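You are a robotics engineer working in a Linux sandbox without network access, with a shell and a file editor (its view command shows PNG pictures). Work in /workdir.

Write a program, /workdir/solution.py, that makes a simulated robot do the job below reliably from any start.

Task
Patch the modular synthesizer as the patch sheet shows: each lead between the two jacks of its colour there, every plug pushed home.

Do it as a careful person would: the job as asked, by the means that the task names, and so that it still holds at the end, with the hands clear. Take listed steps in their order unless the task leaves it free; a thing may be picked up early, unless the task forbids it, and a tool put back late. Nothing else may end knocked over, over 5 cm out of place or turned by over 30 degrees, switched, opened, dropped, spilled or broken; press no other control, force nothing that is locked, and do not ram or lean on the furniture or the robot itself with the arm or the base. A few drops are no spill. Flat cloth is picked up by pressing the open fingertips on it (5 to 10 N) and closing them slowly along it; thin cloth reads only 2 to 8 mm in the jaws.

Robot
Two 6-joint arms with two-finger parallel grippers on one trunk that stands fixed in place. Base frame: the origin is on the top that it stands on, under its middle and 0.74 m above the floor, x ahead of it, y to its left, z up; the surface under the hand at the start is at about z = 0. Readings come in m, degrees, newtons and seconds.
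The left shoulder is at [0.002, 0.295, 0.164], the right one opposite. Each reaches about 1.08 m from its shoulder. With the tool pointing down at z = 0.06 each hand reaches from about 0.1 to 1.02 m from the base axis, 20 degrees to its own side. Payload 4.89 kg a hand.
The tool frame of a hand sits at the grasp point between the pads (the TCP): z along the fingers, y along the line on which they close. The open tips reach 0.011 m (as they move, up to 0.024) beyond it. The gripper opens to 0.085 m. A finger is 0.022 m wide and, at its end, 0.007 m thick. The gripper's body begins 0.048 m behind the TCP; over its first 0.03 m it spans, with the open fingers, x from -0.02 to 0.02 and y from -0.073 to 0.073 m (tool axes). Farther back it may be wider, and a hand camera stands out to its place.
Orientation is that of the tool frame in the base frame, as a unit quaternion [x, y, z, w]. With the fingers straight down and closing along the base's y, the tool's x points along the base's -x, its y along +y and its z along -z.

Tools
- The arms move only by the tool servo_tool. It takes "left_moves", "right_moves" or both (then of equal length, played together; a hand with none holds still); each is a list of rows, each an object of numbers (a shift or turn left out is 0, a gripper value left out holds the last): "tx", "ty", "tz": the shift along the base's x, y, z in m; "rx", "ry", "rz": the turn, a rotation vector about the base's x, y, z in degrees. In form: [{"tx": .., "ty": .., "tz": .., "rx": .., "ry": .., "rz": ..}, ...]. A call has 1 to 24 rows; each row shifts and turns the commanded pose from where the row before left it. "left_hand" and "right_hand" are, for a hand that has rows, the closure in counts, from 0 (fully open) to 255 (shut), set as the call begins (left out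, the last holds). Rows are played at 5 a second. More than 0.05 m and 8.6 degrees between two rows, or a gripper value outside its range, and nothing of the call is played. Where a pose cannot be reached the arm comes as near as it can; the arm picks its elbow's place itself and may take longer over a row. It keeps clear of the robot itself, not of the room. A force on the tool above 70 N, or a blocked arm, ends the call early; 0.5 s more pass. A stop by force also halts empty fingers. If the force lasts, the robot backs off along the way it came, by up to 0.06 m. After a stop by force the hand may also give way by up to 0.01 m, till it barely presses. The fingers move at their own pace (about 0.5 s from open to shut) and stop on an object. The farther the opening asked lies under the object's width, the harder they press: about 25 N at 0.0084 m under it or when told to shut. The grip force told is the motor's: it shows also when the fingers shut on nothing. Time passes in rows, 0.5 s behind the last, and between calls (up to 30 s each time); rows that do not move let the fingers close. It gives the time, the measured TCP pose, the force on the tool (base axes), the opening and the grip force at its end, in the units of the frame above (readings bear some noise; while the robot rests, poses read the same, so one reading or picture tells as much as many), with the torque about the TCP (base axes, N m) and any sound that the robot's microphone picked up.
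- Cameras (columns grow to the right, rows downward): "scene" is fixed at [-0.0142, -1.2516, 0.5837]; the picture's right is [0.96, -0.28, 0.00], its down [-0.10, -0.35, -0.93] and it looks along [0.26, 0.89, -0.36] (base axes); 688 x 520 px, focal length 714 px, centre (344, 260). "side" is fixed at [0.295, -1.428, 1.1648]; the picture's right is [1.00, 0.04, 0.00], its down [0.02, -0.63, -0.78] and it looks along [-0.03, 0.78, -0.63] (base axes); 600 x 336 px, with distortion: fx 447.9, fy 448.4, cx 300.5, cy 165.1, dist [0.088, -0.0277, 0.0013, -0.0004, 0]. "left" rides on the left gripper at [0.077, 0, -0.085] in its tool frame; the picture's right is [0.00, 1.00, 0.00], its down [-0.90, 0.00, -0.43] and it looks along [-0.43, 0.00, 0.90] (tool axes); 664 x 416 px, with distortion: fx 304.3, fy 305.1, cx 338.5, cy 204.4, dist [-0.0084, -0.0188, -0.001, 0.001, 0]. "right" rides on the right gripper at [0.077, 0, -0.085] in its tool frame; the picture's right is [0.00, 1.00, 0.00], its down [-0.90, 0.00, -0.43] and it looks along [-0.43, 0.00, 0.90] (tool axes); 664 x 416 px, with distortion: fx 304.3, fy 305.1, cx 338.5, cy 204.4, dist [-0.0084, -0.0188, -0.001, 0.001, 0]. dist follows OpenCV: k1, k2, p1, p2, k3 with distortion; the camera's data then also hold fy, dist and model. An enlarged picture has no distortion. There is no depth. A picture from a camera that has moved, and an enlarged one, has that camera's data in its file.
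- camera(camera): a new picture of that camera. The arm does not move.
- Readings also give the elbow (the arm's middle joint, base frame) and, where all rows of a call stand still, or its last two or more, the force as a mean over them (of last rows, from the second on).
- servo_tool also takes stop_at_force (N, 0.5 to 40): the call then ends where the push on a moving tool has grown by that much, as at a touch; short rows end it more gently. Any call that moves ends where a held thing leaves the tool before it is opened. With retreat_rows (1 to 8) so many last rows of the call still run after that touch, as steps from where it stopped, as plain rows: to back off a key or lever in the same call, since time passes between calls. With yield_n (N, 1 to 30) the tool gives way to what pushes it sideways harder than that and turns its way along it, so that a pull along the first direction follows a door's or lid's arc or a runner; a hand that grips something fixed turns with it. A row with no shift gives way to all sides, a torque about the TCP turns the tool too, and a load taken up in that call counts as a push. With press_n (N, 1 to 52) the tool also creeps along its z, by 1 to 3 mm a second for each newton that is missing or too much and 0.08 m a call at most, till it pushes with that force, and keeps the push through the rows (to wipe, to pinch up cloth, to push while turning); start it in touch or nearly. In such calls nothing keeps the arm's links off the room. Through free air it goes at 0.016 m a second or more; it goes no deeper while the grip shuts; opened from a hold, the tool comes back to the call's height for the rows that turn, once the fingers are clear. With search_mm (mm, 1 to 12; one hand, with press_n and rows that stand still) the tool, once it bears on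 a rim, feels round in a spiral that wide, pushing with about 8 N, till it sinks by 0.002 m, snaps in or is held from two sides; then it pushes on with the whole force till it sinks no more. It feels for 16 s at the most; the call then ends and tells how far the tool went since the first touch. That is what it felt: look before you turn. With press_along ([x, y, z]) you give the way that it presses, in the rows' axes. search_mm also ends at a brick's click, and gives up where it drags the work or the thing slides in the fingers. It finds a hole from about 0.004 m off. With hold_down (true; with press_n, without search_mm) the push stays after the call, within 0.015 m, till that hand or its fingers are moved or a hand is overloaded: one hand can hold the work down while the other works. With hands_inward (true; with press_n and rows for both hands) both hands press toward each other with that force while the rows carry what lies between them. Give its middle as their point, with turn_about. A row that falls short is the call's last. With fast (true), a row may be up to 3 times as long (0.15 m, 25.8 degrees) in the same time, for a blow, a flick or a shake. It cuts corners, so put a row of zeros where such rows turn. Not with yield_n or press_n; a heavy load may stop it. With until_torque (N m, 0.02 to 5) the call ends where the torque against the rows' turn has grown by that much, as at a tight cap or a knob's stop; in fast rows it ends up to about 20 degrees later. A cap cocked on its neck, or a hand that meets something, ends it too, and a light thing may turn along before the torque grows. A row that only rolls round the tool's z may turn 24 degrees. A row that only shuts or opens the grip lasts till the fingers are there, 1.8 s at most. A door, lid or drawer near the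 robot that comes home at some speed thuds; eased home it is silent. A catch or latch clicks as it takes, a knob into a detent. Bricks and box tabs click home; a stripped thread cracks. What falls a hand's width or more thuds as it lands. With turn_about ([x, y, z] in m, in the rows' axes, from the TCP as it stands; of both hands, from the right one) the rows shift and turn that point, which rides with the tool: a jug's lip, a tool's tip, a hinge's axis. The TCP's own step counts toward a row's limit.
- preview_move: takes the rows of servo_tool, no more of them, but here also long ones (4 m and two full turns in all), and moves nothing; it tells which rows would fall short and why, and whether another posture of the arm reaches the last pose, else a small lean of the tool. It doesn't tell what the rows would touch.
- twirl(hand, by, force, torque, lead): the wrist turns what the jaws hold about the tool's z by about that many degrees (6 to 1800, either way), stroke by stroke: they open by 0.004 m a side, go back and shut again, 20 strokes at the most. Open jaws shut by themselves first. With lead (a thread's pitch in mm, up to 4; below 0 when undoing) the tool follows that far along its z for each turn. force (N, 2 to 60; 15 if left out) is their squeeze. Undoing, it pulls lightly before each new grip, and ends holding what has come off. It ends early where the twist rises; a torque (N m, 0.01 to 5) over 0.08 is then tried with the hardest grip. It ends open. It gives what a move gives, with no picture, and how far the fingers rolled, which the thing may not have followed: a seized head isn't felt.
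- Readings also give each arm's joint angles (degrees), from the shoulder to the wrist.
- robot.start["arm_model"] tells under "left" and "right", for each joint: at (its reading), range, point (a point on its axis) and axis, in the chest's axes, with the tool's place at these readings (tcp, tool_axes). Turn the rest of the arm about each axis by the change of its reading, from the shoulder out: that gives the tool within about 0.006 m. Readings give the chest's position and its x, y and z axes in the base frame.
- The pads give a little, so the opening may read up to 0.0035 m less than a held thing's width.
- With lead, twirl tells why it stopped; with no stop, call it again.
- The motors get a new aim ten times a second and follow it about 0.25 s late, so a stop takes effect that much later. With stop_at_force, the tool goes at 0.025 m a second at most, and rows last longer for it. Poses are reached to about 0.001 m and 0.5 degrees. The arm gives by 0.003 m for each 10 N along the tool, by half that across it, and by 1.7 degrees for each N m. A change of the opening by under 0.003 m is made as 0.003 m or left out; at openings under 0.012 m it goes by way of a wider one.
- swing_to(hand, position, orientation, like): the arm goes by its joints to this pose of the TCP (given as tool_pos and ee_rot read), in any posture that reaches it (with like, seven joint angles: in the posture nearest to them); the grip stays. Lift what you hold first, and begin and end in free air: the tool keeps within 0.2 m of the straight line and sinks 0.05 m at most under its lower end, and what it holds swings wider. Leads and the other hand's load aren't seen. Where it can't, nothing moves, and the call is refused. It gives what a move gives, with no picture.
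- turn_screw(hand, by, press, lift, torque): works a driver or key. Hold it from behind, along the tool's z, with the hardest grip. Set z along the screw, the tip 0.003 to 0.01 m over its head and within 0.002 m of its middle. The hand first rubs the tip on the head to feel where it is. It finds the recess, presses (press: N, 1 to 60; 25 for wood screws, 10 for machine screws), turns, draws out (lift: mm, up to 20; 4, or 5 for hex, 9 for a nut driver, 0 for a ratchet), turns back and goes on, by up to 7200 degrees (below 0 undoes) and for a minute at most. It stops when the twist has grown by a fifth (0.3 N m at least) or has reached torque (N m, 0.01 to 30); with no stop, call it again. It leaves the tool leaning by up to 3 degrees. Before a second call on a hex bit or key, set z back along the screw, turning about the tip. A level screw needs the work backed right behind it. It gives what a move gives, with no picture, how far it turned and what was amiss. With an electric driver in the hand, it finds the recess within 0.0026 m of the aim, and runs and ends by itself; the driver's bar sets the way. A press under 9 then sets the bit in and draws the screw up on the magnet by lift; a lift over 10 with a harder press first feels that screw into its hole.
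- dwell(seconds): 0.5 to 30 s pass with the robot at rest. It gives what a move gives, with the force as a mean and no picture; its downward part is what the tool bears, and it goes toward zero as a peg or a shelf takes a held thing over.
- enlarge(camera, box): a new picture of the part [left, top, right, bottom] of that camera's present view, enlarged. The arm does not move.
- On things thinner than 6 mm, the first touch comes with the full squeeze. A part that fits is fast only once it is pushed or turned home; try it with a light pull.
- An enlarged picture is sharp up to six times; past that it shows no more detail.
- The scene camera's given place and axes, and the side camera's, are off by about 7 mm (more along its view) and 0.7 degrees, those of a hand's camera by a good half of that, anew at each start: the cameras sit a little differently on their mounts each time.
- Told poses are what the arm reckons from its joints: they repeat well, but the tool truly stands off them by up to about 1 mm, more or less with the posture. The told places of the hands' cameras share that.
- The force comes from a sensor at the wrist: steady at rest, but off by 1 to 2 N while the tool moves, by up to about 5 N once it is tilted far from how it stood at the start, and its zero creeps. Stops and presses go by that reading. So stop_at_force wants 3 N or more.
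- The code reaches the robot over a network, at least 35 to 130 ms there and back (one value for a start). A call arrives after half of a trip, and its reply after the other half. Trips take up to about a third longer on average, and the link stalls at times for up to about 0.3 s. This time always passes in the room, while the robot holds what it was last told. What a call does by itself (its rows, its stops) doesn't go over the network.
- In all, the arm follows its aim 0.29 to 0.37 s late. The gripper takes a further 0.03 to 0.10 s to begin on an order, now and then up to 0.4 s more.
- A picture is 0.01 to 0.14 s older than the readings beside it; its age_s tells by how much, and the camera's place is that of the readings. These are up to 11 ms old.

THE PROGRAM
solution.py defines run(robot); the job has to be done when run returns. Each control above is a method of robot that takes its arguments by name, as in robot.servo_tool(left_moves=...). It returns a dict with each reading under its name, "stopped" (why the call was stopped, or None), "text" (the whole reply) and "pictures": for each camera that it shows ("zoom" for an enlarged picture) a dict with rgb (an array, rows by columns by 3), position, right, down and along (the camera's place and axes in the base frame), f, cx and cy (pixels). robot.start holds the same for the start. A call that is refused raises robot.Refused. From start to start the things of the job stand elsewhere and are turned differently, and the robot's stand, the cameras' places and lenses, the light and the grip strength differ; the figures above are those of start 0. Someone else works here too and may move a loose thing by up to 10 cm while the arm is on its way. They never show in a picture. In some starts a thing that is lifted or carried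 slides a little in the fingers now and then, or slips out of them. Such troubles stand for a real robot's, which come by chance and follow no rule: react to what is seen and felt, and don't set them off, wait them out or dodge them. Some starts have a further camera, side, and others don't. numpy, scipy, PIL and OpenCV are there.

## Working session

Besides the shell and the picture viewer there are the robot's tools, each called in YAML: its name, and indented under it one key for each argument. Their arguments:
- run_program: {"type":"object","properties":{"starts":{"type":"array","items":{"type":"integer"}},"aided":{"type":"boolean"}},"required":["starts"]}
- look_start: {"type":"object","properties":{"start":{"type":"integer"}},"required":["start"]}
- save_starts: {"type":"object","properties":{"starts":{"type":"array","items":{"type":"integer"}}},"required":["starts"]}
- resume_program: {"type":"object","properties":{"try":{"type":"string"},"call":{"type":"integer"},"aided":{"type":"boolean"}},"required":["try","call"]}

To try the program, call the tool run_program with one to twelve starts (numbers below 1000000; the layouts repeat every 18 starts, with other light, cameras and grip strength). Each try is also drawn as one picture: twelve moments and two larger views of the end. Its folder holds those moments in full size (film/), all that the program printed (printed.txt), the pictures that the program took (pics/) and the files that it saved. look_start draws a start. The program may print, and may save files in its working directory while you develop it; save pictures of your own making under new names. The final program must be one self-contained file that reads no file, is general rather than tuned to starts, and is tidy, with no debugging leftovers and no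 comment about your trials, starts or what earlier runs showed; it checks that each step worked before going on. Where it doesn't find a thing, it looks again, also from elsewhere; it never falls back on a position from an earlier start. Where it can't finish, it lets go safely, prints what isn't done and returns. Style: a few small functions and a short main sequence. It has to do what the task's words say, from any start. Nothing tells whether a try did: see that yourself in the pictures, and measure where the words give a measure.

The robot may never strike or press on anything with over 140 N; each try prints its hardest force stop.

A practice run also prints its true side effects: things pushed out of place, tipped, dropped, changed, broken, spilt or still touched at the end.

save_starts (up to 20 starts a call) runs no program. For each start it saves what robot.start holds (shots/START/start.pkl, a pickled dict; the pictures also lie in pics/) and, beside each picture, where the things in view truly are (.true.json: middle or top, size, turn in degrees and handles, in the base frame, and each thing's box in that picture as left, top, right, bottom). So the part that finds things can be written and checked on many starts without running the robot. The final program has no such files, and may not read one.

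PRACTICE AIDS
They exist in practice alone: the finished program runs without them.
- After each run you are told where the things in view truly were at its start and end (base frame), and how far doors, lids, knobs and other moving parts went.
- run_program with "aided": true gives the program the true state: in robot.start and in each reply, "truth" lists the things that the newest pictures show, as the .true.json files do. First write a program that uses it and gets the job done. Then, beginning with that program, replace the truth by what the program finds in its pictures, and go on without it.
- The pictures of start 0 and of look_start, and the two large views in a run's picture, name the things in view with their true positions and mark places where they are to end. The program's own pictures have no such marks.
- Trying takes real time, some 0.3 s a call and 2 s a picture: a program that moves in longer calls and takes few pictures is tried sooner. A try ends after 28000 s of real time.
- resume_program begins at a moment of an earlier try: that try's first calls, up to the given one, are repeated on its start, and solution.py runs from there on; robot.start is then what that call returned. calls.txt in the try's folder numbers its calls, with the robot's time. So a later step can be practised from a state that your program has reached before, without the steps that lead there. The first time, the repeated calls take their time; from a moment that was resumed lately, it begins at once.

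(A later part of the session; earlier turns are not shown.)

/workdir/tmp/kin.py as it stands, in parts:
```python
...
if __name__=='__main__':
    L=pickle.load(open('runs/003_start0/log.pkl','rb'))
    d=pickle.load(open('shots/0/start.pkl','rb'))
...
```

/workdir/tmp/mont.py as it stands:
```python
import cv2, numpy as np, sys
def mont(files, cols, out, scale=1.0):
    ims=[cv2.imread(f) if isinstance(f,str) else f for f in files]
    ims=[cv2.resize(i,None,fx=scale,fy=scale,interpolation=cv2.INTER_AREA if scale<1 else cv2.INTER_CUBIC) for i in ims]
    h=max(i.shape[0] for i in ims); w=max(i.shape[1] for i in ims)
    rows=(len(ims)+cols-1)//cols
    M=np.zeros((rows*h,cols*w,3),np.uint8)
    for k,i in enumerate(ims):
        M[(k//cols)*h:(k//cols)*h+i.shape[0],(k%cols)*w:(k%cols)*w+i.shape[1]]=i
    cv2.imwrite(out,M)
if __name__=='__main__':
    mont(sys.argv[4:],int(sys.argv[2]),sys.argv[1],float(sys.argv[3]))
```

View /workdir/tmp/a.png

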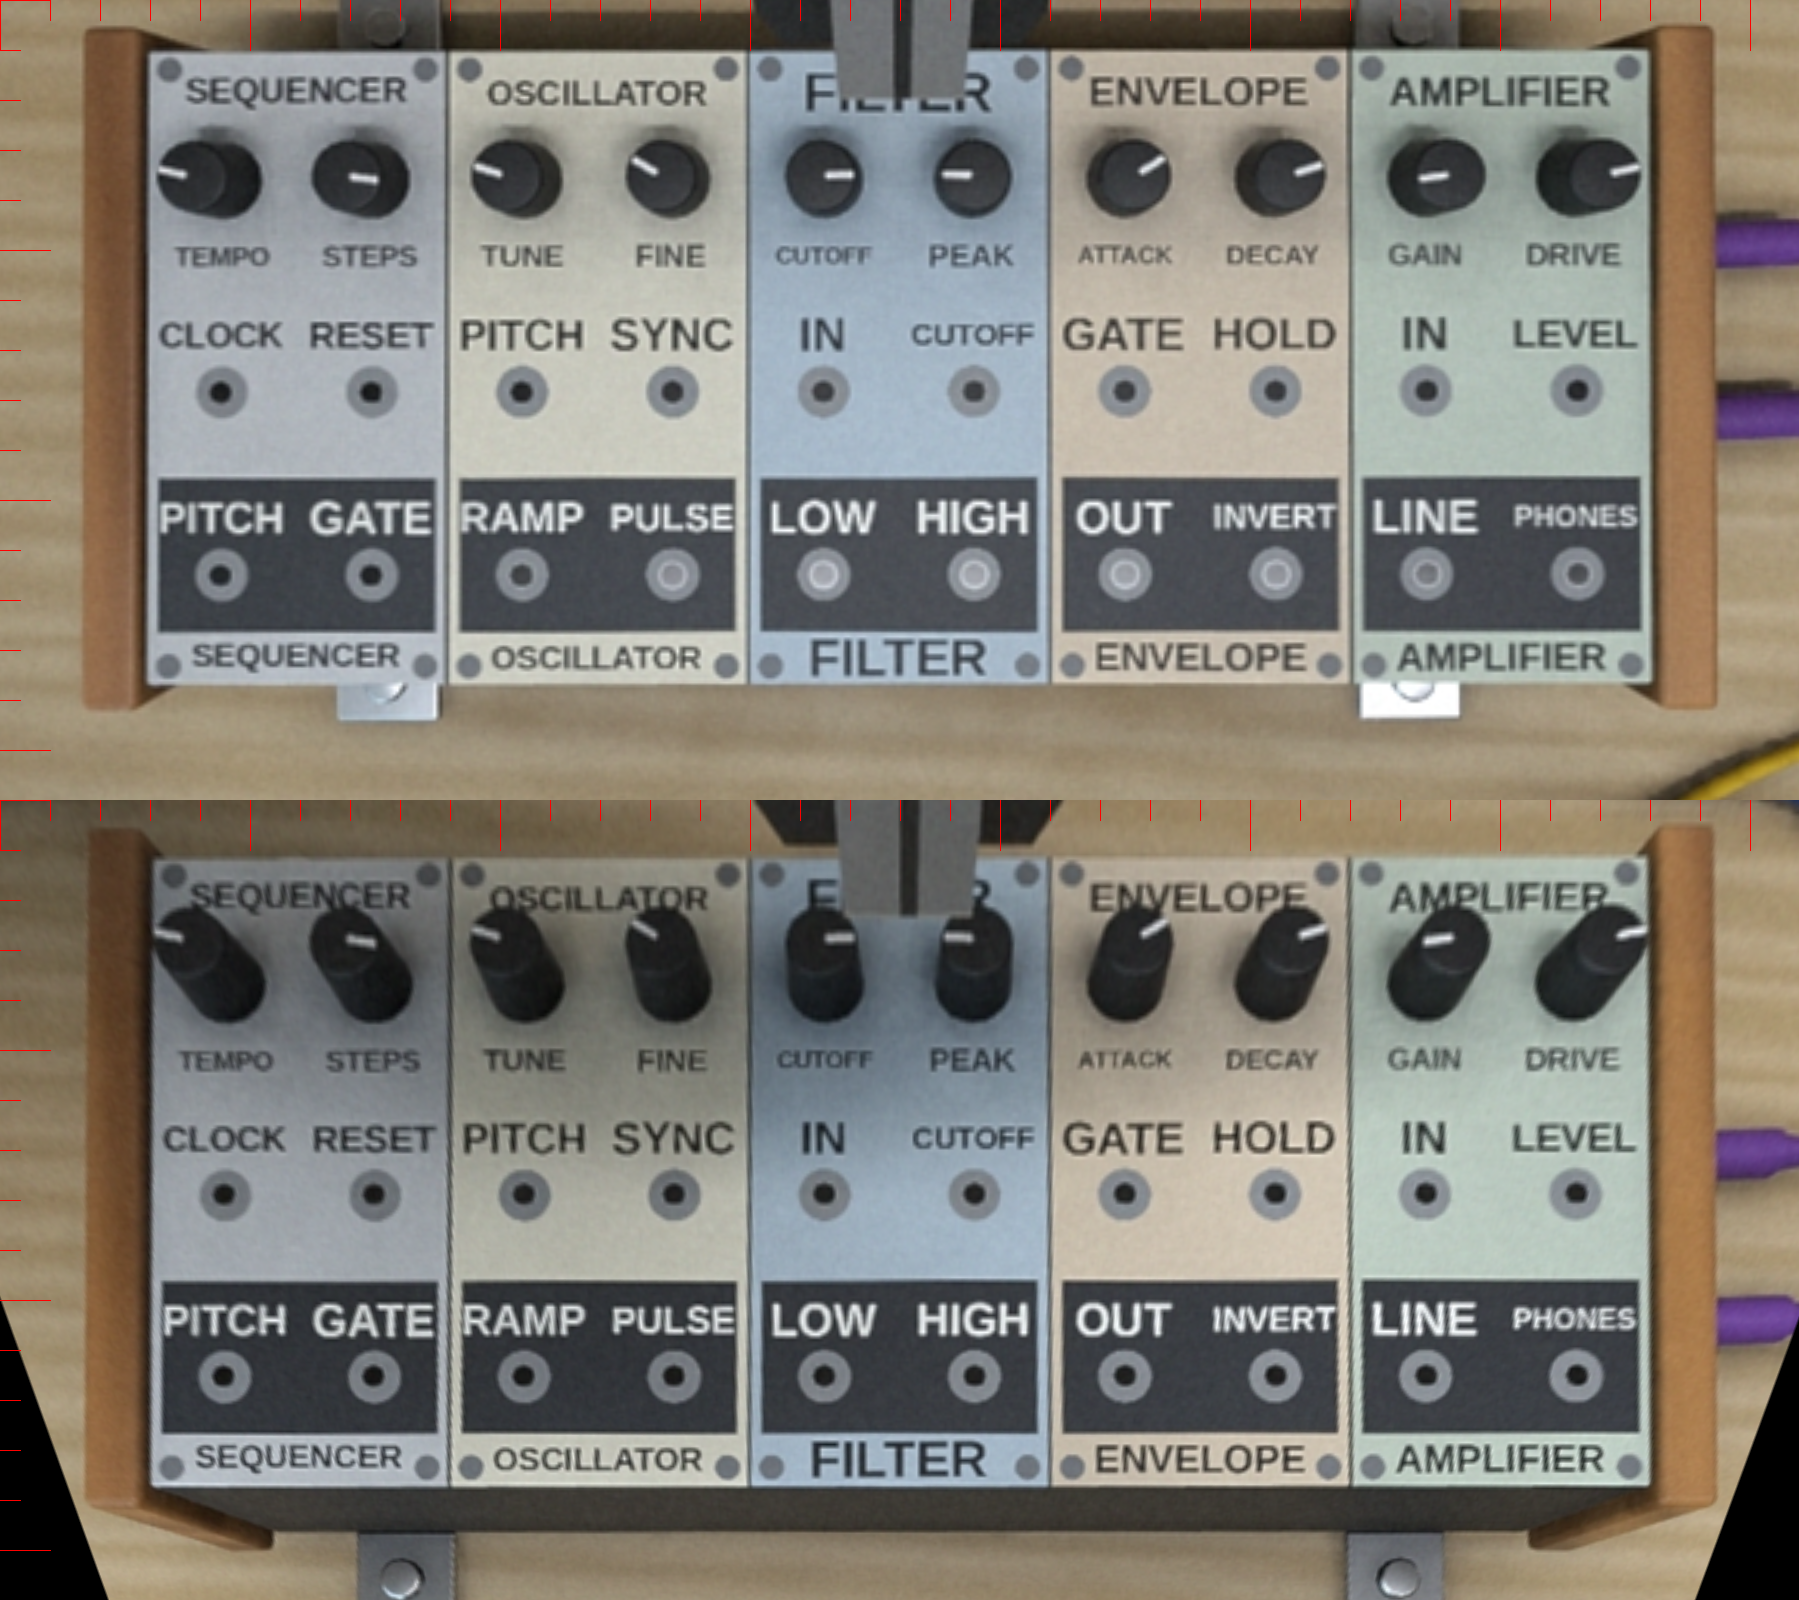

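```bash
cd /workdir; mkdir -p x; cat > x/lib.py <<'E'
import numpy as np, cv2, pickle, time
from scipy.optimize import least_squares
from scipy.spatial.transform import Rotation as Rot
np.set_printoptions(precision=4,suppress=True,linewidth=200)
UP=np.array([0,0,1.])
def unit(v):
    v=np.asarray(v,float); return v/np.linalg.norm(v,axis=-1,keepdims=True)
def frame(z,y):
    z=unit(z); y=unit(np.asarray(y,float)-z*np.dot(y,z)); return np.column_stack([np.cross(y,z),y,z])
def turn(axis,deg):
    return Rot.from_rotvec(unit(axis)*np.radians(deg)).as_matrix()
def fk(s,q):
    a=np.radians(q)
    h=np.array([np.cos(a[0]),-s*np.sin(a[0]),0]); n=np.cross(UP,h)
    sh=np.array([0.06,0.42*s,0.164])
    d=lambda t: h*np.sin(t)+UP*np.cos(t)
    el=sh+0.425*d(a[1]); w1=el+0.392*d(a[1]+a[2])
    phi=a[1]+a[2]-a[3]
    u=h*np.cos(phi)-UP*np.sin(phi); dn=-UP*np.cos(phi)-h*np.sin(phi)
    W=w1-s*0.134*n+0.1*u
    z=dn*np.sin(a[4])-s*n*np.cos(a[4])
    x0=-u; y0=np.cross(z,x0)
    t=-s*a[5]
    x=x0*np.cos(t)+y0*np.sin(t)
    return W+0.242*z,np.column_stack([x,np.cross(z,x),z])
def ik(s,p,R):
    z=R[:,2]; W=p-0.242*z-[0.06,0.42*s,0.164]
    r=np.hypot(*W[:2])
    if r<0.135: return None
    b=np.arctan2(W[1],W[0])+s*np.arcsin(0.134/r)
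    h=np.array([np.cos(b),np.sin(b),0]); n=np.cross(UP,h)
    q5=np.arccos(-s*z@n); phi=np.arctan2(-z@h,-z[2])
    u=h*np.cos(phi)-UP*np.sin(phi)
    w1=W-0.1*u; a,c=w1@h,w1[2]
    k=(a*a+c*c-0.425**2-0.392**2)/(2*0.425*0.392)
    if abs(k)>1: return None
    q3=np.arccos(k); q2=np.arctan2(a,c)-np.arctan2(0.392*np.sin(q3),0.425+0.392*k)
    q6=-s*np.arctan2(R[:,0]@np.cross(z,-u),R[:,0]@-u)
    return np.degrees([-s*b,q2,q3,q2+q3-phi,q5,q6])
class View:
    def __init__(s,pic,fix=np.zeros(6)):
        s.pic=pic; s.rgb=pic['rgb']
        u,_,vt=np.linalg.svd(np.array([pic['right'],pic['down'],pic['along']]))
        M=u@vt
        s.pos=pic['position']+fix[:3]@M
        s.M=Rot.from_rotvec(fix[3:]).as_matrix()@M
        s.f=np.array([pic['f'],pic.get('fy',pic['f'])]); s.c=np.array([pic['cx'],pic['cy']])-0.5
        s.dist=np.asarray(pic.get('dist',np.zeros(5)),float)
    def project(s,P):
        c=(np.asarray(P)-s.pos)@s.M.T
        z=np.maximum(c[...,2],1e-3); x=np.clip(c[...,0]/z,-2,2); y=np.clip(c[...,1]/z,-2,2)
        k1,k2,p1,p2,k3=s.dist; r=x*x+y*y; rr=np.minimum(r,2); g=1+rr*(k1+rr*(k2+rr*k3))
        return np.stack([x*g+2*p1*x*y+p2*(r+2*x*x),y*g+p1*(r+2*y*y)+2*p2*x*y],-1)*s.f+s.c
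    def sample(s,P,img=None):
        uv=s.project(P).astype(np.float32); sh=uv.shape[:-1]
        uv=uv.reshape(-1,sh[-1],2)
        o=cv2.remap(s.rgb if img is None else img,uv[...,0],uv[...,1],cv2.INTER_LINEAR)
        return o.reshape(sh+o.shape[2:])
def grid(c,ex,ey,w,h,res):
    a=(np.arange(round(w/res))-(round(w/res)-1)/2)*res; b=(np.arange(round(h/res))-(round(h/res)-1)/2)*res
    return np.asarray(c)+a[None,:,None]*np.asarray(ex)+b[:,None,None]*np.asarray(ey)
CAMZ=unit([-0.43,0,0.9026]); CAMP=np.array([0.077,0,-0.085])
def look(eye,at,right):
    R=frame(np.array(at,float)-eye,right)@frame(CAMZ,[0,1,0]).T
    return np.array(eye)-R@CAMP,R
LOG=[]
class Arm:
    def __init__(s,robot,side):
        s.robot,s.side,s.s=robot,side,1 if side=='left' else -1
        s.read(robot.start); s.fix=np.zeros(6)
    def read(s,r):
        s.last=r; k=s.side
        s.p=np.array(r[k+'_tool_pos']); s.R=Rot.from_quat(r[k+'_ee_rot']).as_matrix(); s.q=np.delete(r[k+'_joint angles'],2)
        s.F=np.array(r[k+'_ft_force']); s.w=r[k+'_grip_width']
        return r
    def servo(s,rows,hand=None,**kw):
        a={s.side+'_moves':[dict(zip(['tx','ty','tz','rx','ry','rz'],map(float,r))) for r in rows]}
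        if hand is not None: a[s.side+'_hand']=int(hand)
        return s.read(s.robot.servo_tool(**a,**kw))
    def path(s,poses,step=0.04,ang=8,rest=0,**kw):
        rows=[]; p0,R0=s.p,s.R
        for p,R in poses:
            d=np.asarray(p)-p0; rv=Rot.from_matrix(R@R0.T).as_rotvec(degrees=True)
            n=int(max(1,np.ceil(np.linalg.norm(d)/step),np.ceil(np.linalg.norm(rv)/ang)))
            rows+=[np.r_[d,rv]/n]*n; p0,R0=np.asarray(p),R
        rows+=[np.zeros(6)]*rest
        for i in range(0,len(rows),24):
            r=s.servo(rows[i:i+24],**kw)
            if r['stopped']: print('stopped',r['stopped']); return r
        e=np.linalg.norm(s.p-p0)
        if e>0.003: print('SHORT',s.side,e,s.q,r['text'][-300:])
        return r
    def go(s,p,R=None,**kw):
        return s.path([(np.array(p,float),s.R if R is None else R)],**kw)
    def joints(s,q,**kw):
        n=int(np.abs(np.array(q)-s.q).max()/5)+1
        return s.path([fk(s.s,s.q+(np.array(q)-s.q)*t) for t in np.arange(1,n+1)/n],**kw)
    def goj(s,p,R,**kw):
        q=ik(s.s,p,R); print(s.side,'to q',q); return s.joints(q,**kw)
    def say(s,tag=''):
        print(tag,s.side,'t',s.last['time_s'],'p',s.p,'F',s.F,'M',s.last[s.side+'_moment'],'w',s.w,'g',s.last[s.side+'_finger_force'],s.last['stopped'],'|',' / '.join(l for l in s.last['text'].split('\n') if not l.startswith(('left','right','time','chest'))))
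def shot(robot,cam,box=None,tag='',arm=None):
    r=robot.camera(camera=cam) if box is None else robot.enlarge(camera=cam,box=[int(b) for b in box])
    p=r['pictures'][cam if box is None else 'zoom']
    LOG.append(dict(tag=tag,cam=cam,pic=p,truth=r.get('truth'),tool=(arm.p,arm.R) if arm else None))
    return p
def dump():
    pickle.dump(LOG,open('log.pkl','wb'))
def grasp_frame(a,alpha,n=UP,flip=False):
    a=unit(a); al=np.radians(alpha)
    z=a*np.cos(al)-n*np.sin(al); x=a*np.sin(al)+n*np.cos(al)
    if flip: x=-x
    return np.column_stack([x,np.cross(z,x),z])
E
cat > x/show.py <<'E'
import pickle,sys,cv2,glob
sys.path.insert(0,'/workdir/tmp')
from mont import mont
d=sorted(glob.glob('/workdir/runs/*'))[-1] if sys.argv[1]=='last' else sys.argv[1]
L=pickle.load(open(d+'/log.pkl','rb'))
idx=range(len(L)) if len(sys.argv)<5 else eval(sys.argv[4])
ims=[]
for i in idx:
    im=L[i]['pic']['rgb'][...,::-1].copy()
    if im.shape[1]!=664: im=cv2.resize(im,None,fx=415/im.shape[0],fy=415/im.shape[0],interpolation=cv2.INTER_AREA)[:,:664]
    im=im.copy(); cv2.putText(im,f"{i} {L[i]['tag']}",(5,20),0,0.7,(0,255,255),2); ims.append(im)
print(d,len(L))
mont(ims,int(sys.argv[2]),'/workdir/tmp/a.png',float(sys.argv[3]))
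E
cat > x/e1.py <<'E'
def run(robot):
    L=Arm(robot,'left'); Rr=Arm(robot,'right')
    c=np.array([0.36,-0.08,0.05])
    Rr.goj(*look(np.array([0.40,-0.42,0.25]),[0.36,0.0,0.05],[-1,0,0]),rest=2)
    obs=lambda tag,box=(150,50,514,290): shot(robot,'right',box,tag)
    a=unit([-0.32,-0.947,0]); ctr=np.array([0.382,0.164,0.0055])
    al=45; R=grasp_frame(a,al)
    # pad's lower front corner 1 mm over the table, 19 mm behind the body's face
    corner=ctr+a*(0.011-0.018); corner[2]=0.001
    p=corner-R@[-0.011,0,0.0238]
    L.go([0.38,0.2,0.3],hand=180)
    L.goj(p-R[:,2]*0.06,R,rest=2); L.say('above'); shot(robot,'left',(232,100,442,300),'pre',L)
    L.go(p+UP*0.004,R,step=0.02,rest=2); L.say('near')
    L.go(p-UP*0.004,R,stop_at_force=4,step=0.002); L.say('touch'); print('expected',p-UP*0.001)
    L.go(L.p+UP*0.001,R,rest=2); L.say('up'); shot(robot,'left',(262,150,412,300),'at',L)
    L.servo([np.zeros(6)]*3,hand=255); L.say('shut'); shot(robot,'left',(262,150,412,300),'shut',L)
    face=R.T@(ctr+a*0.011-L.p); ax=R.T@a; print('face',face,ax)
    L.go(L.p+UP*0.1,R,step=0.02,rest=3); L.say('lift'); obs('lift'); shot(robot,'left',(262,150,412,300),'lift',L)
    L.go(L.p+UP*0.12,R,step=0.02,rest=3); L.say('lift2'); obs('lift2',(100,0,564,300)); 
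    R2=grasp_frame(-UP,al,n=unit([-0.5,0.87,0]))
    R1=grasp_frame(-UP,al,n=a)
    L.go(L.p+UP*0.1,R1,rest=3); L.say('turned'); print(L.q); obs('turned',(100,0,564,300)); shot(robot,'scene',(250,80,600,400))
    R3=grasp_frame(-UP,al,n=unit([-1,0.2,0]))
    jack=np.array([0.3615,-0.2355,0.05])
    L.go([0.3,-0.02,0.33],R3,rest=3); L.say('over'); print(L.q); obs('over',(100,0,564,300))
    jack=np.array([0.3248,-0.1452,0.05])
    L.go(jack+UP*0.12-R3@face,R3,step=0.02,rest=3); L.say('over'); obs('over2',(100,0,564,400))
    L.go(jack+UP*0.02-R3@face,R3,step=0.02,rest=3); L.say('hover'); obs('hover',(100,0,564,400)); shot(robot,'left',(262,150,412,300),'hover',L)
    L.servo([np.zeros(6)]*2,press_n=15,search_mm=4,press_along=[0,0,-1]); L.say('search'); print('face now',L.p+L.R@face)
    shot(robot,'left',(262,150,412,300),'in',L); obs('in',(100,0,564,400))
    L.servo([np.zeros(6)]*3,hand=185); L.say('open')
    L.go(L.p-L.R[:,2]*0.08,step=0.01,rest=3); L.say('back'); shot(robot,'left',None,'back',L); obs('back',(100,0,564,400)); shot(robot,'scene',(250,180,550,420))
    dump()
E
cat x/lib.py x/e1.py > solution.py; python3 - <<'E'
import sys; sys.path.insert(0,'/workdir/x')
from lib import *
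for s in(1,-1):
    q=np.array([30,10,100,120,60,-130.]); print(ik(s,*fk(s,q)))
print(ik(-1,*look(np.array([0.40,-0.42,0.25]),[0.36,0.0,0.05],[-1,0,0])), look(np.array([0.40,-0.42,0.25]),[0.36,0.0,0.05],[-1,0,0]))
print(ik(-1,*look(np.array([0.40,-0.42,0.25]),[0.36,0.0,0.05],[1,0,0])), look(np.array([0.40,-0.42,0.25]),[0.36,0.0,0.05],[1,0,0]))
a=unit([-0.32,-0.947,0])
print(ik(1,np.array([0.39,0.18,0.02]),grasp_frame(a,45)))
print(ik(1,np.array([0.39,0.18,0.32]),grasp_frame(-UP,45,n=a)))
for yaw in (-60,-30,0,30,60):
  print(yaw,ik(1,np.array([0.32,-0.14,0.08]),grasp_frame(-UP,45,n=turn(UP,yaw)@[-1,0,0])),ik(-1,np.array([0.32,-0.14,0.08]),grasp_frame(-UP,45,n=turn(UP,yaw)@[-1,0,0])))
E
```

```text
[  30.   10.  100.  120.   60. -130.]
[  30.   10.  100.  120.   60. -130.]
[ -28.7495  -19.8434  124.6953   79.3636   59.1581 -129.5779] (array([ 0.3906, -0.307 ,  0.2327]), array([[ 0.0368, -0.9963, -0.0773],
       [-0.775 , -0.0773,  0.6272],
       [-0.6309,  0.0368, -0.775 ]]))
[-44.6409  14.8466 125.5463  50.2717  49.0768   2.0314] (array([ 0.3906, -0.3354,  0.1732]), array([[ 0.0368,  0.9963, -0.0773],
       [ 0.0013,  0.0773,  0.997 ],
       [ 0.9993, -0.0368,  0.0016]]))
[ -8.5149  12.7221 139.208  127.3757  51.024   54.0071]
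[ 39.6493  -1.6714 101.0667  79.6969 131.3178 118.4693]
-60 [ 49.6076  27.7748 128.5609 200.8618  82.6717  -7.3889] [ 50.9878  12.191  126.527  119.012  131.3147 118.4807]
-30 [ 60.7832  29.7209 122.5988 192.9859 111.2163  22.8427] [ 52.474    9.7786 141.7815 159.022  134.5085  79.4169]
0 [ 67.3117  31.2606 111.5212 163.8743 130.7219  59.4067] [ 45.2506  13.5142 154.6592 203.3192 120.1445  35.501 ]
30 [ 68.3725  34.3596  95.135  121.21   134.3926 101.7576] [ 23.4143  15.9889 165.2018 226.001   85.3483  -4.6671]
60 [ 65.5759  41.6399  75.7293  87.1792 125.1082 135.3298] [ -0.7242  -0.8164 167.6962 192.9391  51.9178 -51.5914]
```

run_program:
  starts: [0]

```text
start 0: the program ran to its end; ended at 47 s after 34 calls; force stops 0; side effects: none; picture: runs/004_start0/film.png
truly, at the start (base frame, m): red patch lead middle [0.156, 0.16, 0.003]; yellow patch lead middle [0.265, -0.345, 0.003]; yellow plug middle [0.207, -0.272, 0.006], turned -169.0 degrees; yellow plug middle [0.241, -0.25, 0.006], turned 42.0 degrees; blue patch lead middle [0.482, -0.374, 0.003]; blue plug middle [0.496, -0.278, 0.006], turned 60.0 degrees; blue plug middle [0.534, -0.292, 0.006], turned 131.0 degrees; green patch lead middle [0.373, -0.461, 0.003]; green plug middle [0.31, -0.387, 0.006], turned 169.0 degrees; green plug middle [0.345, -0.368, 0.006], turned -172.0 degrees; orange patch lead middle [0.398, 0.259, 0.003]; orange plug middle [0.382, 0.164, 0.006], turned -1.0 degrees; purple patch lead middle [0.381, -0.389, 0.007]; purple plug middle [0.353, -0.296, 0.006], turned 175.0 degrees; purple plug middle [0.393, -0.295, 0.006], turned 23.0 degrees; patch sheet middle [0.594, 0.02, 0.133], turned -84.0 degrees
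truly, at the end (base frame, m): red patch lead middle [0.156, 0.16, 0.003]; red plug middle [0.179, 0.066, 0.006], turned 149.0 degrees; yellow patch lead middle [0.265, -0.345, 0.003]; yellow plug middle [0.207, -0.272, 0.006], turned -169.0 degrees; yellow plug middle [0.241, -0.25, 0.006], turned 42.0 degrees; blue patch lead middle [0.482, -0.374, 0.003]; blue plug middle [0.496, -0.278, 0.006], turned 60.0 degrees; blue plug middle [0.534, -0.292, 0.006], turned 131.0 degrees; green patch lead middle [0.373, -0.461, 0.003]; green plug middle [0.31, -0.387, 0.006], turned 169.0 degrees; green plug middle [0.345, -0.368, 0.006], turned -172.0 degrees; orange patch lead middle [0.394, -0.141, 0.08]; orange plug middle [0.368, -0.033, 0.055], turned 41.0 degrees; orange plug middle [0.326, -0.146, 0.063], turned 165.0 degrees; purple patch lead middle [0.381, -0.389, 0.007]; purple plug middle [0.353, -0.296, 0.006], turned 175.0 degrees
319]
above left t 13.2 p [0.4011 0.22   0.068 ] F [ 0.3  0.8 -2.9] M [-0.39, 0.15, -0.01] w 0.0247 g 0.1 None | 
near left t 15.0 p [0.3868 0.179  0.0296] F [ 0.2  0.8 -3. ] M [-0.41, 0.14, 0.0] w 0.0247 g 0.0 None | 
stopped stopped in row 5 (left hand): the force on the tool changed by as much as was asked; the commanded pose now lies on the row's line, as far along as the tool got
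touch left t 16.7 p [0.3877 0.1787 0.0246] F [-0.2  0.1 -2.5] M [-0.35, 0.14, 0.0] w 0.0247 g 0.4 stopped in row 5 (left hand): the force on the tool changed by as much as was asked; the commanded pose now lies on the row's line, as far along as the tool got | stopped in row 5 (left hand): the force on the tool changed by as much as was asked; the commanded pose now lies on the row's line, as far along as the tool got
expected [0.3871 0.1792 0.0246]
up left t 18.0 p [0.3877 0.1788 0.0255] F [ 0.   0.1 -3.3] M [-0.38, 0.13, -0.01] w 0.0247 g 0.0 None | 
shut left t 19.6 p [0.3877 0.1788 0.0254] F [-0.4  0.1 -3.1] M [-0.35, 0.08, 0.02] w 0.0109 g 25.3 None | 
face [0.0049 0.0007 0.0331] [ 0.7071 -0.      0.7071]
lift left t 22.0 p [0.3871 0.1788 0.1257] F [ 0.1  0.3 -2.7] M [-0.31, 0.11, -0.05] w 0.0109 g 25.0 None | 
lift2 left t 24.7 p [0.3874 0.1794 0.2456] F [ 0.8  0.6 -3.2] M [-0.39, 0.19, -0.09] w 0.0109 g 24.4 None | 
turned left t 28.5 p [0.3879 0.1791 0.3455] F [1.3 0.  1.9] M [-0.23, 0.14, 0.1] w 0.0109 g 25.1 None | 
[ 40.   -2.   97.6  75.4 131.3 119.1]
over left t 32.2 p [ 0.2992 -0.02    0.3303] F [0.6 2.1 0.1] M [-0.15, 0.07, -0.19] w 0.0109 g 25.3 None | 
[ 61.   -8.3 118.9 143.6 122.4  39.9]
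over left t 35.6 p [ 0.3052 -0.1421  0.1965] F [0.3 1.3 0.4] M [-0.06, 0.09, -0.1] w 0.0109 g 25.1 None | 
hover left t 38.1 p [ 0.3054 -0.1424  0.0973] F [0.5 1.5 0.1] M [-0.09, 0.05, -0.11] w 0.0109 g 24.9 None | 
search left t 42.3 p [ 0.3058 -0.1418  0.0781] F [0.4 1.  1.2] M [-0.1, 0.06, -0.15] w 0.0109 g 24.8 stopped in row 2 (left hand): it sank and bears again, or is held from two sides; the commanded pose is now the measured one | the left tool went since the first touch: [0.0, 0.0002, -0.0078] / stopped in row 2 (left hand): it sank and bears again, or is held from two sides; the commanded pose is now the measured one
face now [ 0.3266 -0.1446  0.0521]
open left t 44.0 p [ 0.3058 -0.1418  0.0781] F [0.3 1.4 0.6] M [-0.07, 0.05, -0.11] w 0.0237 g 0.0 None | 
back left t 47.2 p [ 0.2478 -0.132   0.1316] F [ 1.2  1.7 -0.3] M [-0.1, 0.05, -0.17] w 0.0237 g 0.1 None |
```

```bash
cd /workdir; python3 x/show.py last 3 0.9 "[1,2,3,5,6,7,9,10,11,12,13,14,15,16,17]"
```

```text
Traceback (most recent call last):
  File "/workdir/x/show.py", line 9, in <module>
    im=L[i]['pic']['rgb'][...,::-1].copy()
       ~^^^
IndexError: list index out of range
```

View /workdir/tmp/a.png

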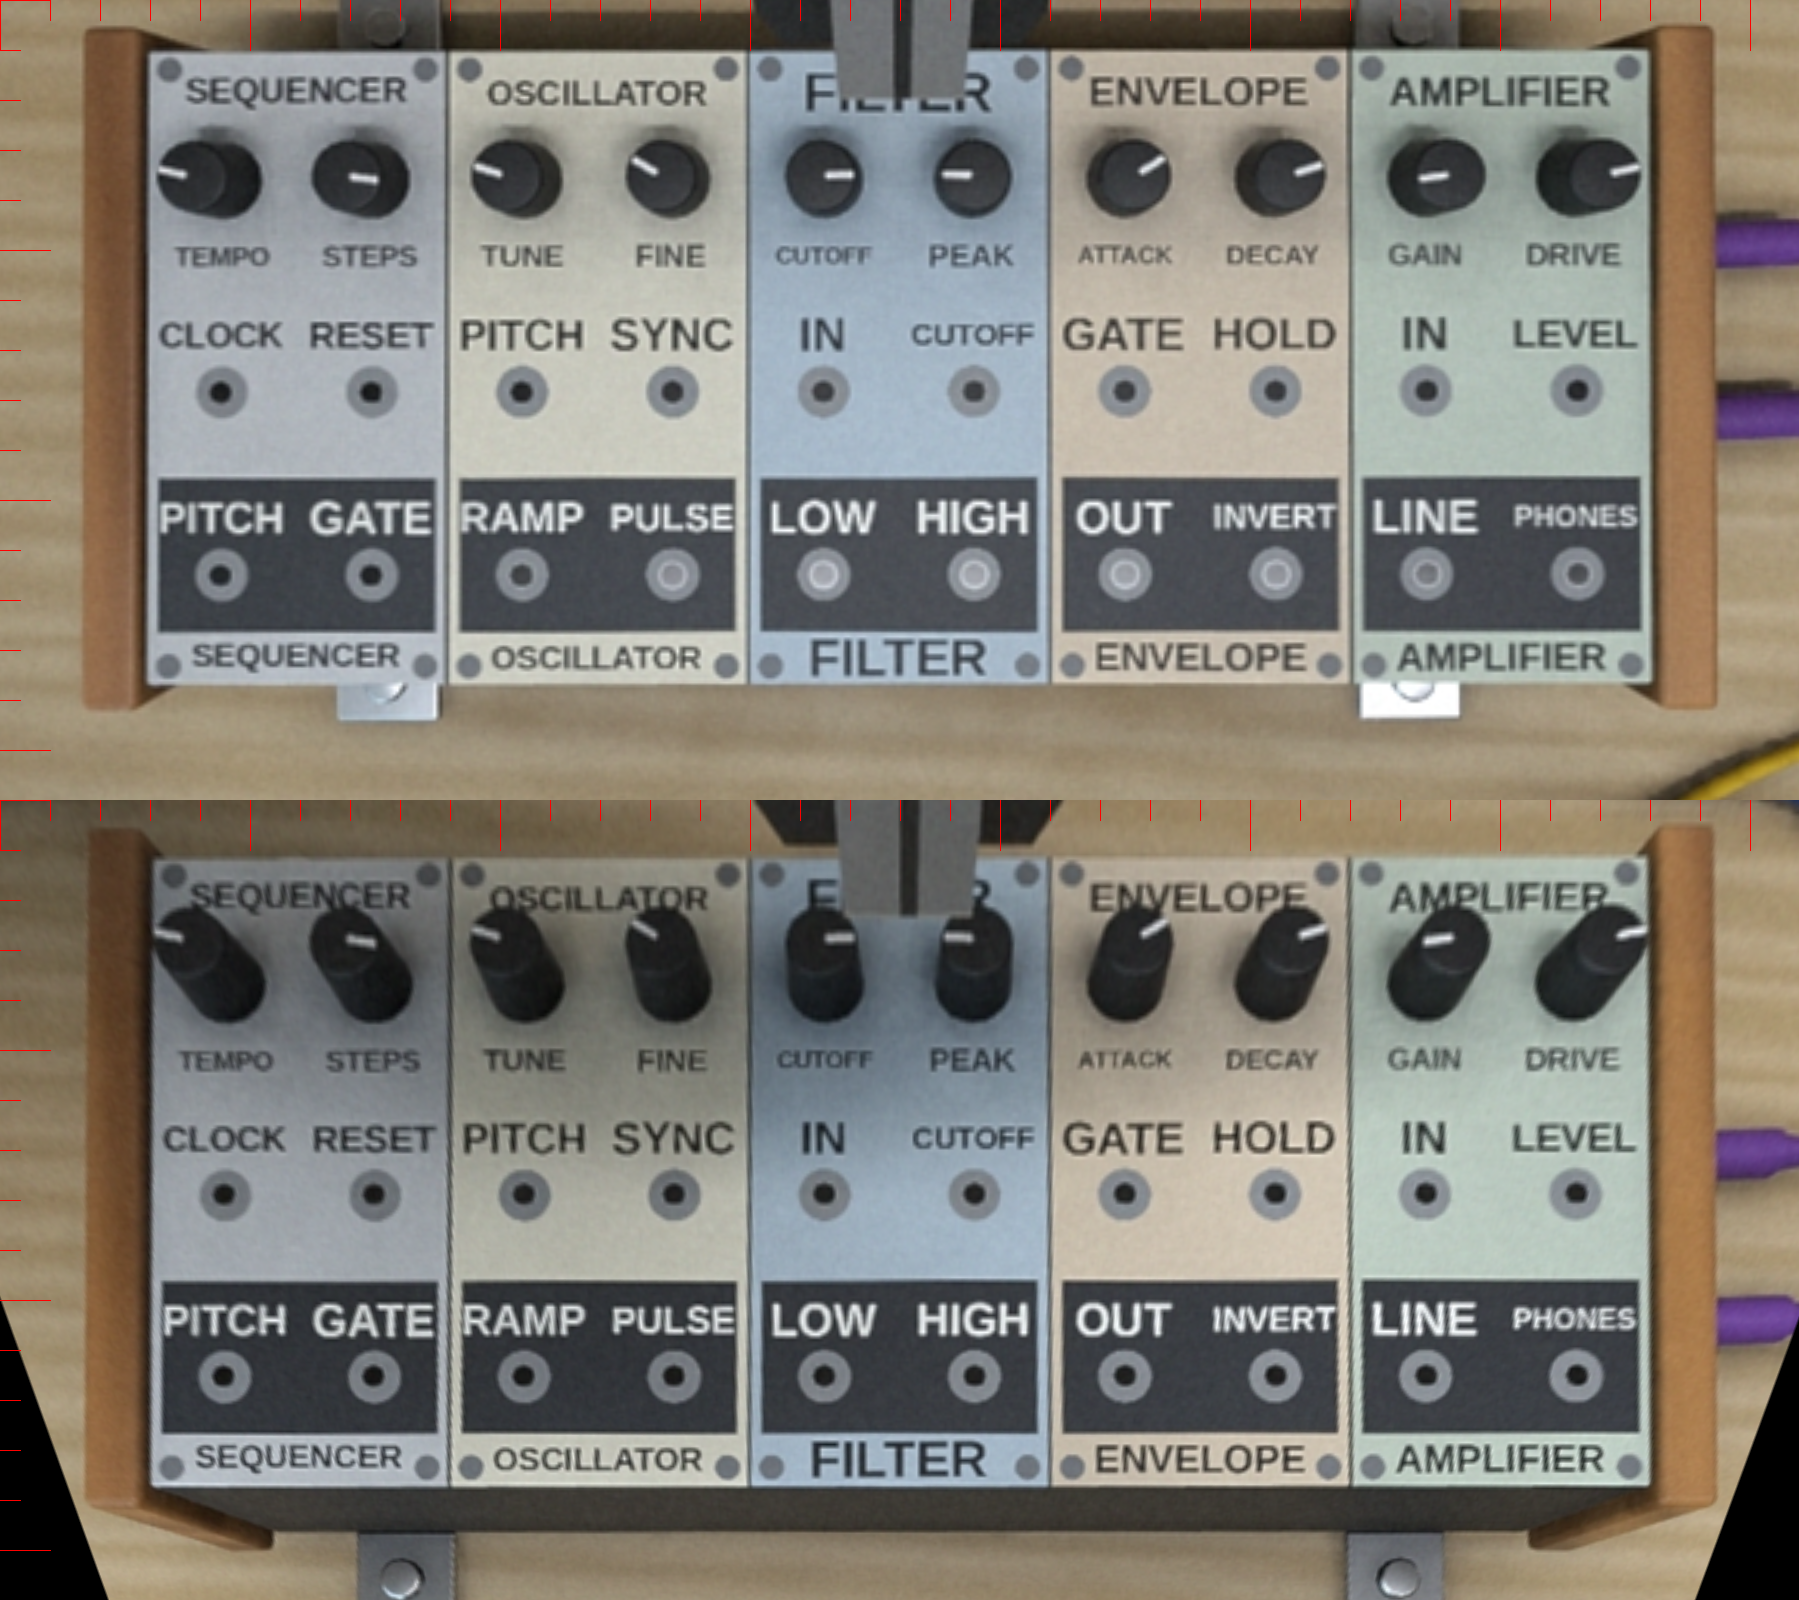

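```bash
cd /workdir; sed -i 's/^for i in idx:/for i in [k for k in idx if k<len(L)]:/; s/^    im=im.copy(); cv2/    if L[i].get("cam") in("left","right") and L[i]["pic"]["down"][2]>0: im=im[::-1,::-1]\n    im=im.copy(); cv2/' x/show.py; python3 x/show.py last 3 0.8 "[2,3,4,5,6,9,10,11,12,13,14,15,16]"
```

```text
/workdir/runs/004_start0 17
```

View /workdir/tmp/a.png

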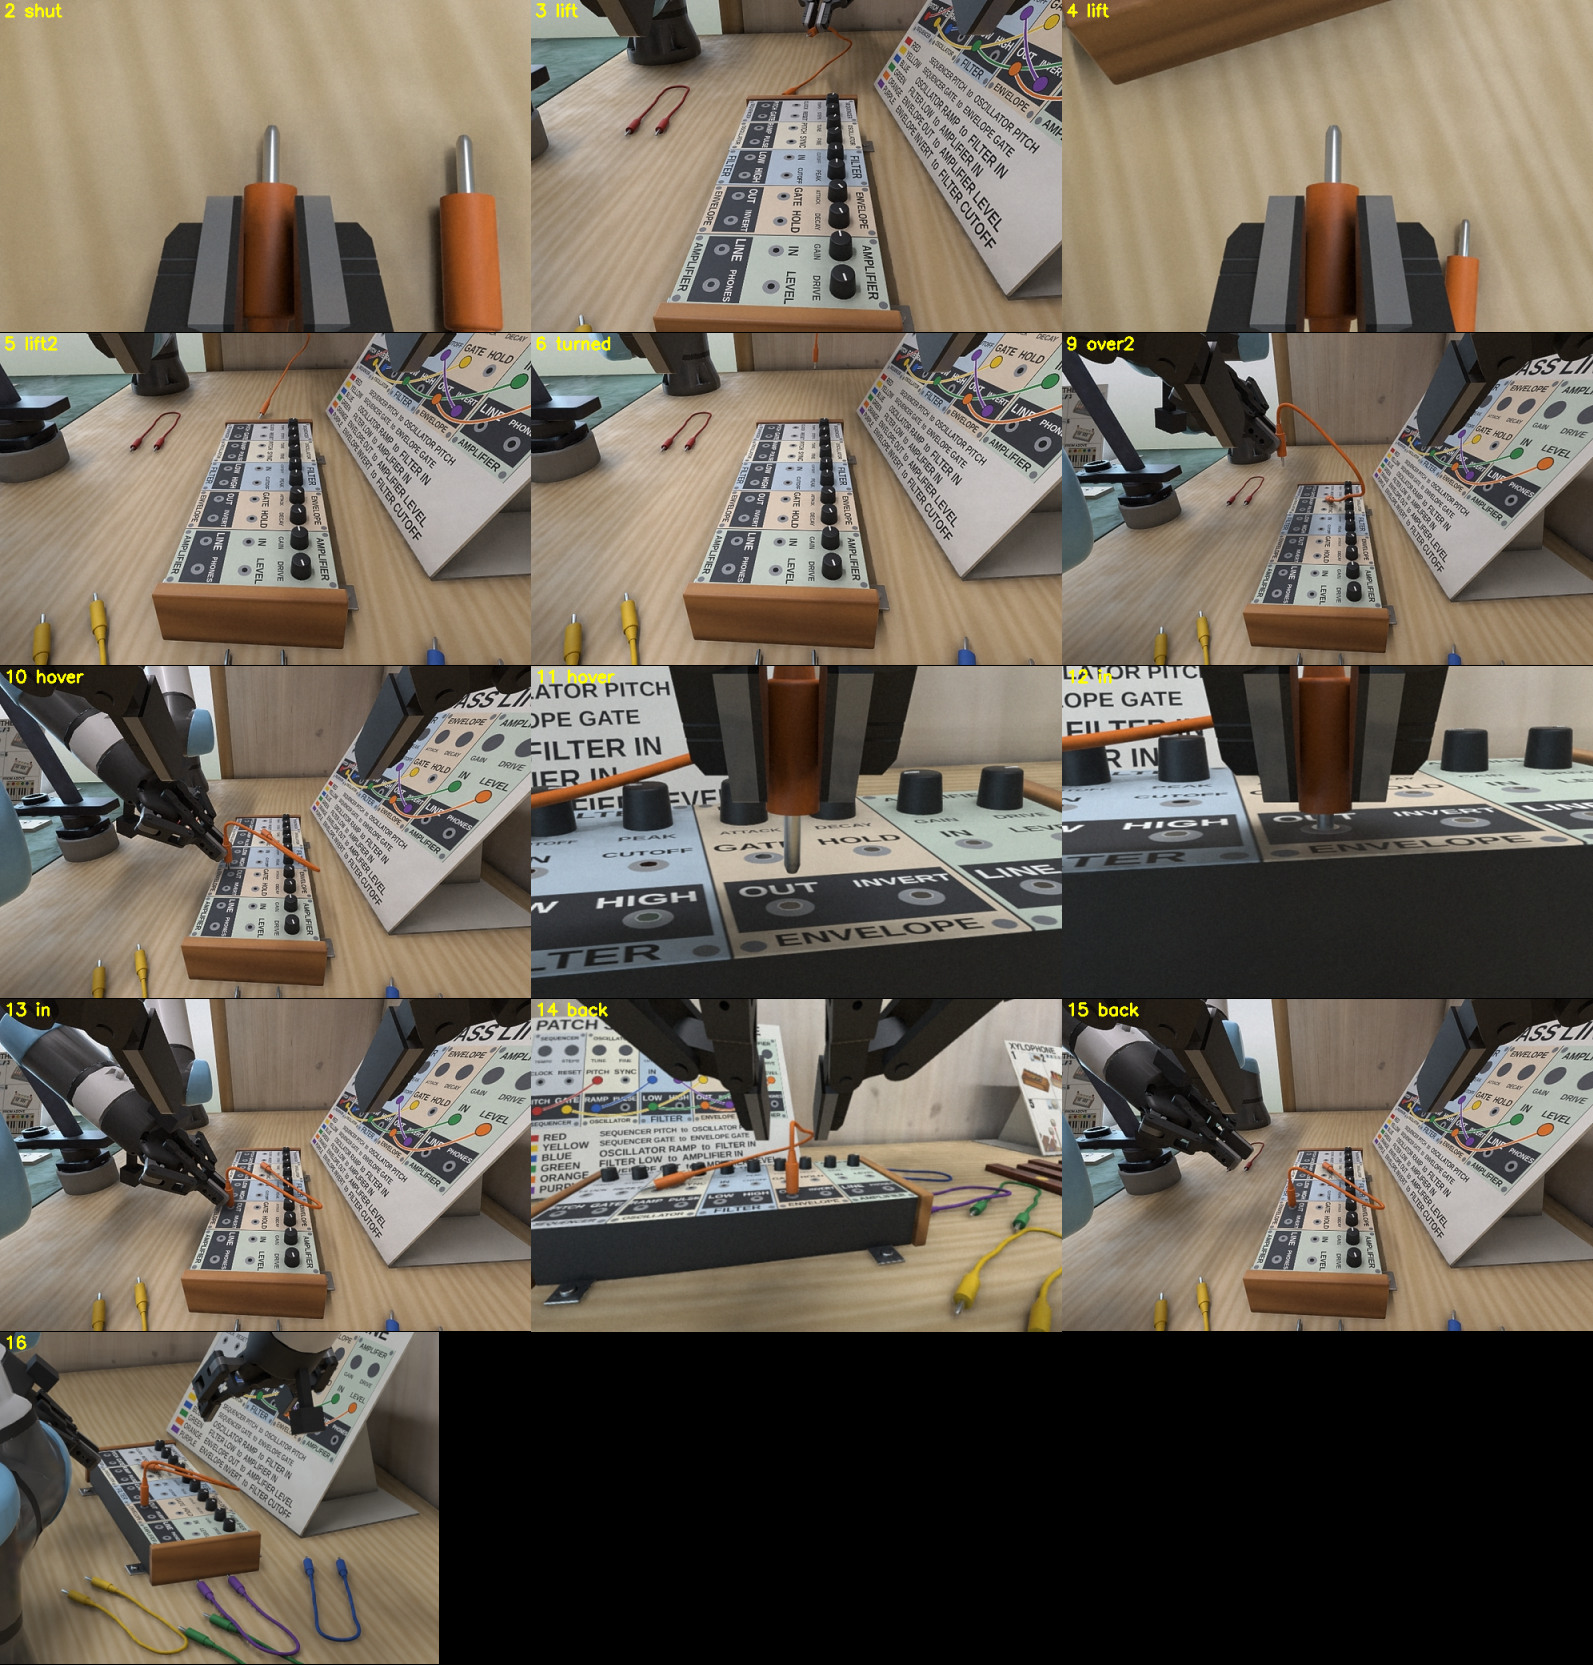

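```bash
cd /workdir; cat runs/004_start0/calls.txt | sed -n 20,30p | tr '\n' ';'; cat > x/e2.py <<'E'
def run(robot):
    L=Arm(robot,'left')
    face=np.array([0.0049,0.0007,0.0331])
    f=lambda: L.p+L.R@face
    L.servo([[-0.0008,0.0002,-0.004,0,0,0]]+[np.zeros(6)]*2)
    for i in range(26):
        L.servo([[0,0,-0.001,0,0,0]]+[np.zeros(6)]*2); print(i,f(),L.F,L.last['left_moment'],[l for l in L.last['text'].split('\n') if not l.startswith(('left','right','time','chest'))])
        if L.F[2]>32: break
    shot(robot,'left',(282,170,392,240),'in',L)
    for i in range(26):
        L.servo([[0,0,0.001,0,0,0]]+[np.zeros(6)]*2); print(i,f(),L.F,L.last['left_moment'],[l for l in L.last['text'].split('\n') if not l.startswith(('left','right','time','chest'))])
    shot(robot,'left',(282,170,392,240),'out',L)
    dump()
E
cat x/lib.py x/e2.py > solution.py
```

```text
20 32.2 s servo_tool;21 32.3 s enlarge;22 35.6 s servo_tool;23 35.7 s enlarge;24 38.1 s servo_tool;25 38.1 s enlarge;26 38.2 s enlarge;27 42.3 s servo_tool;28 42.4 s enlarge;29 42.5 s enlarge;30 44.0 s servo_tool;
```

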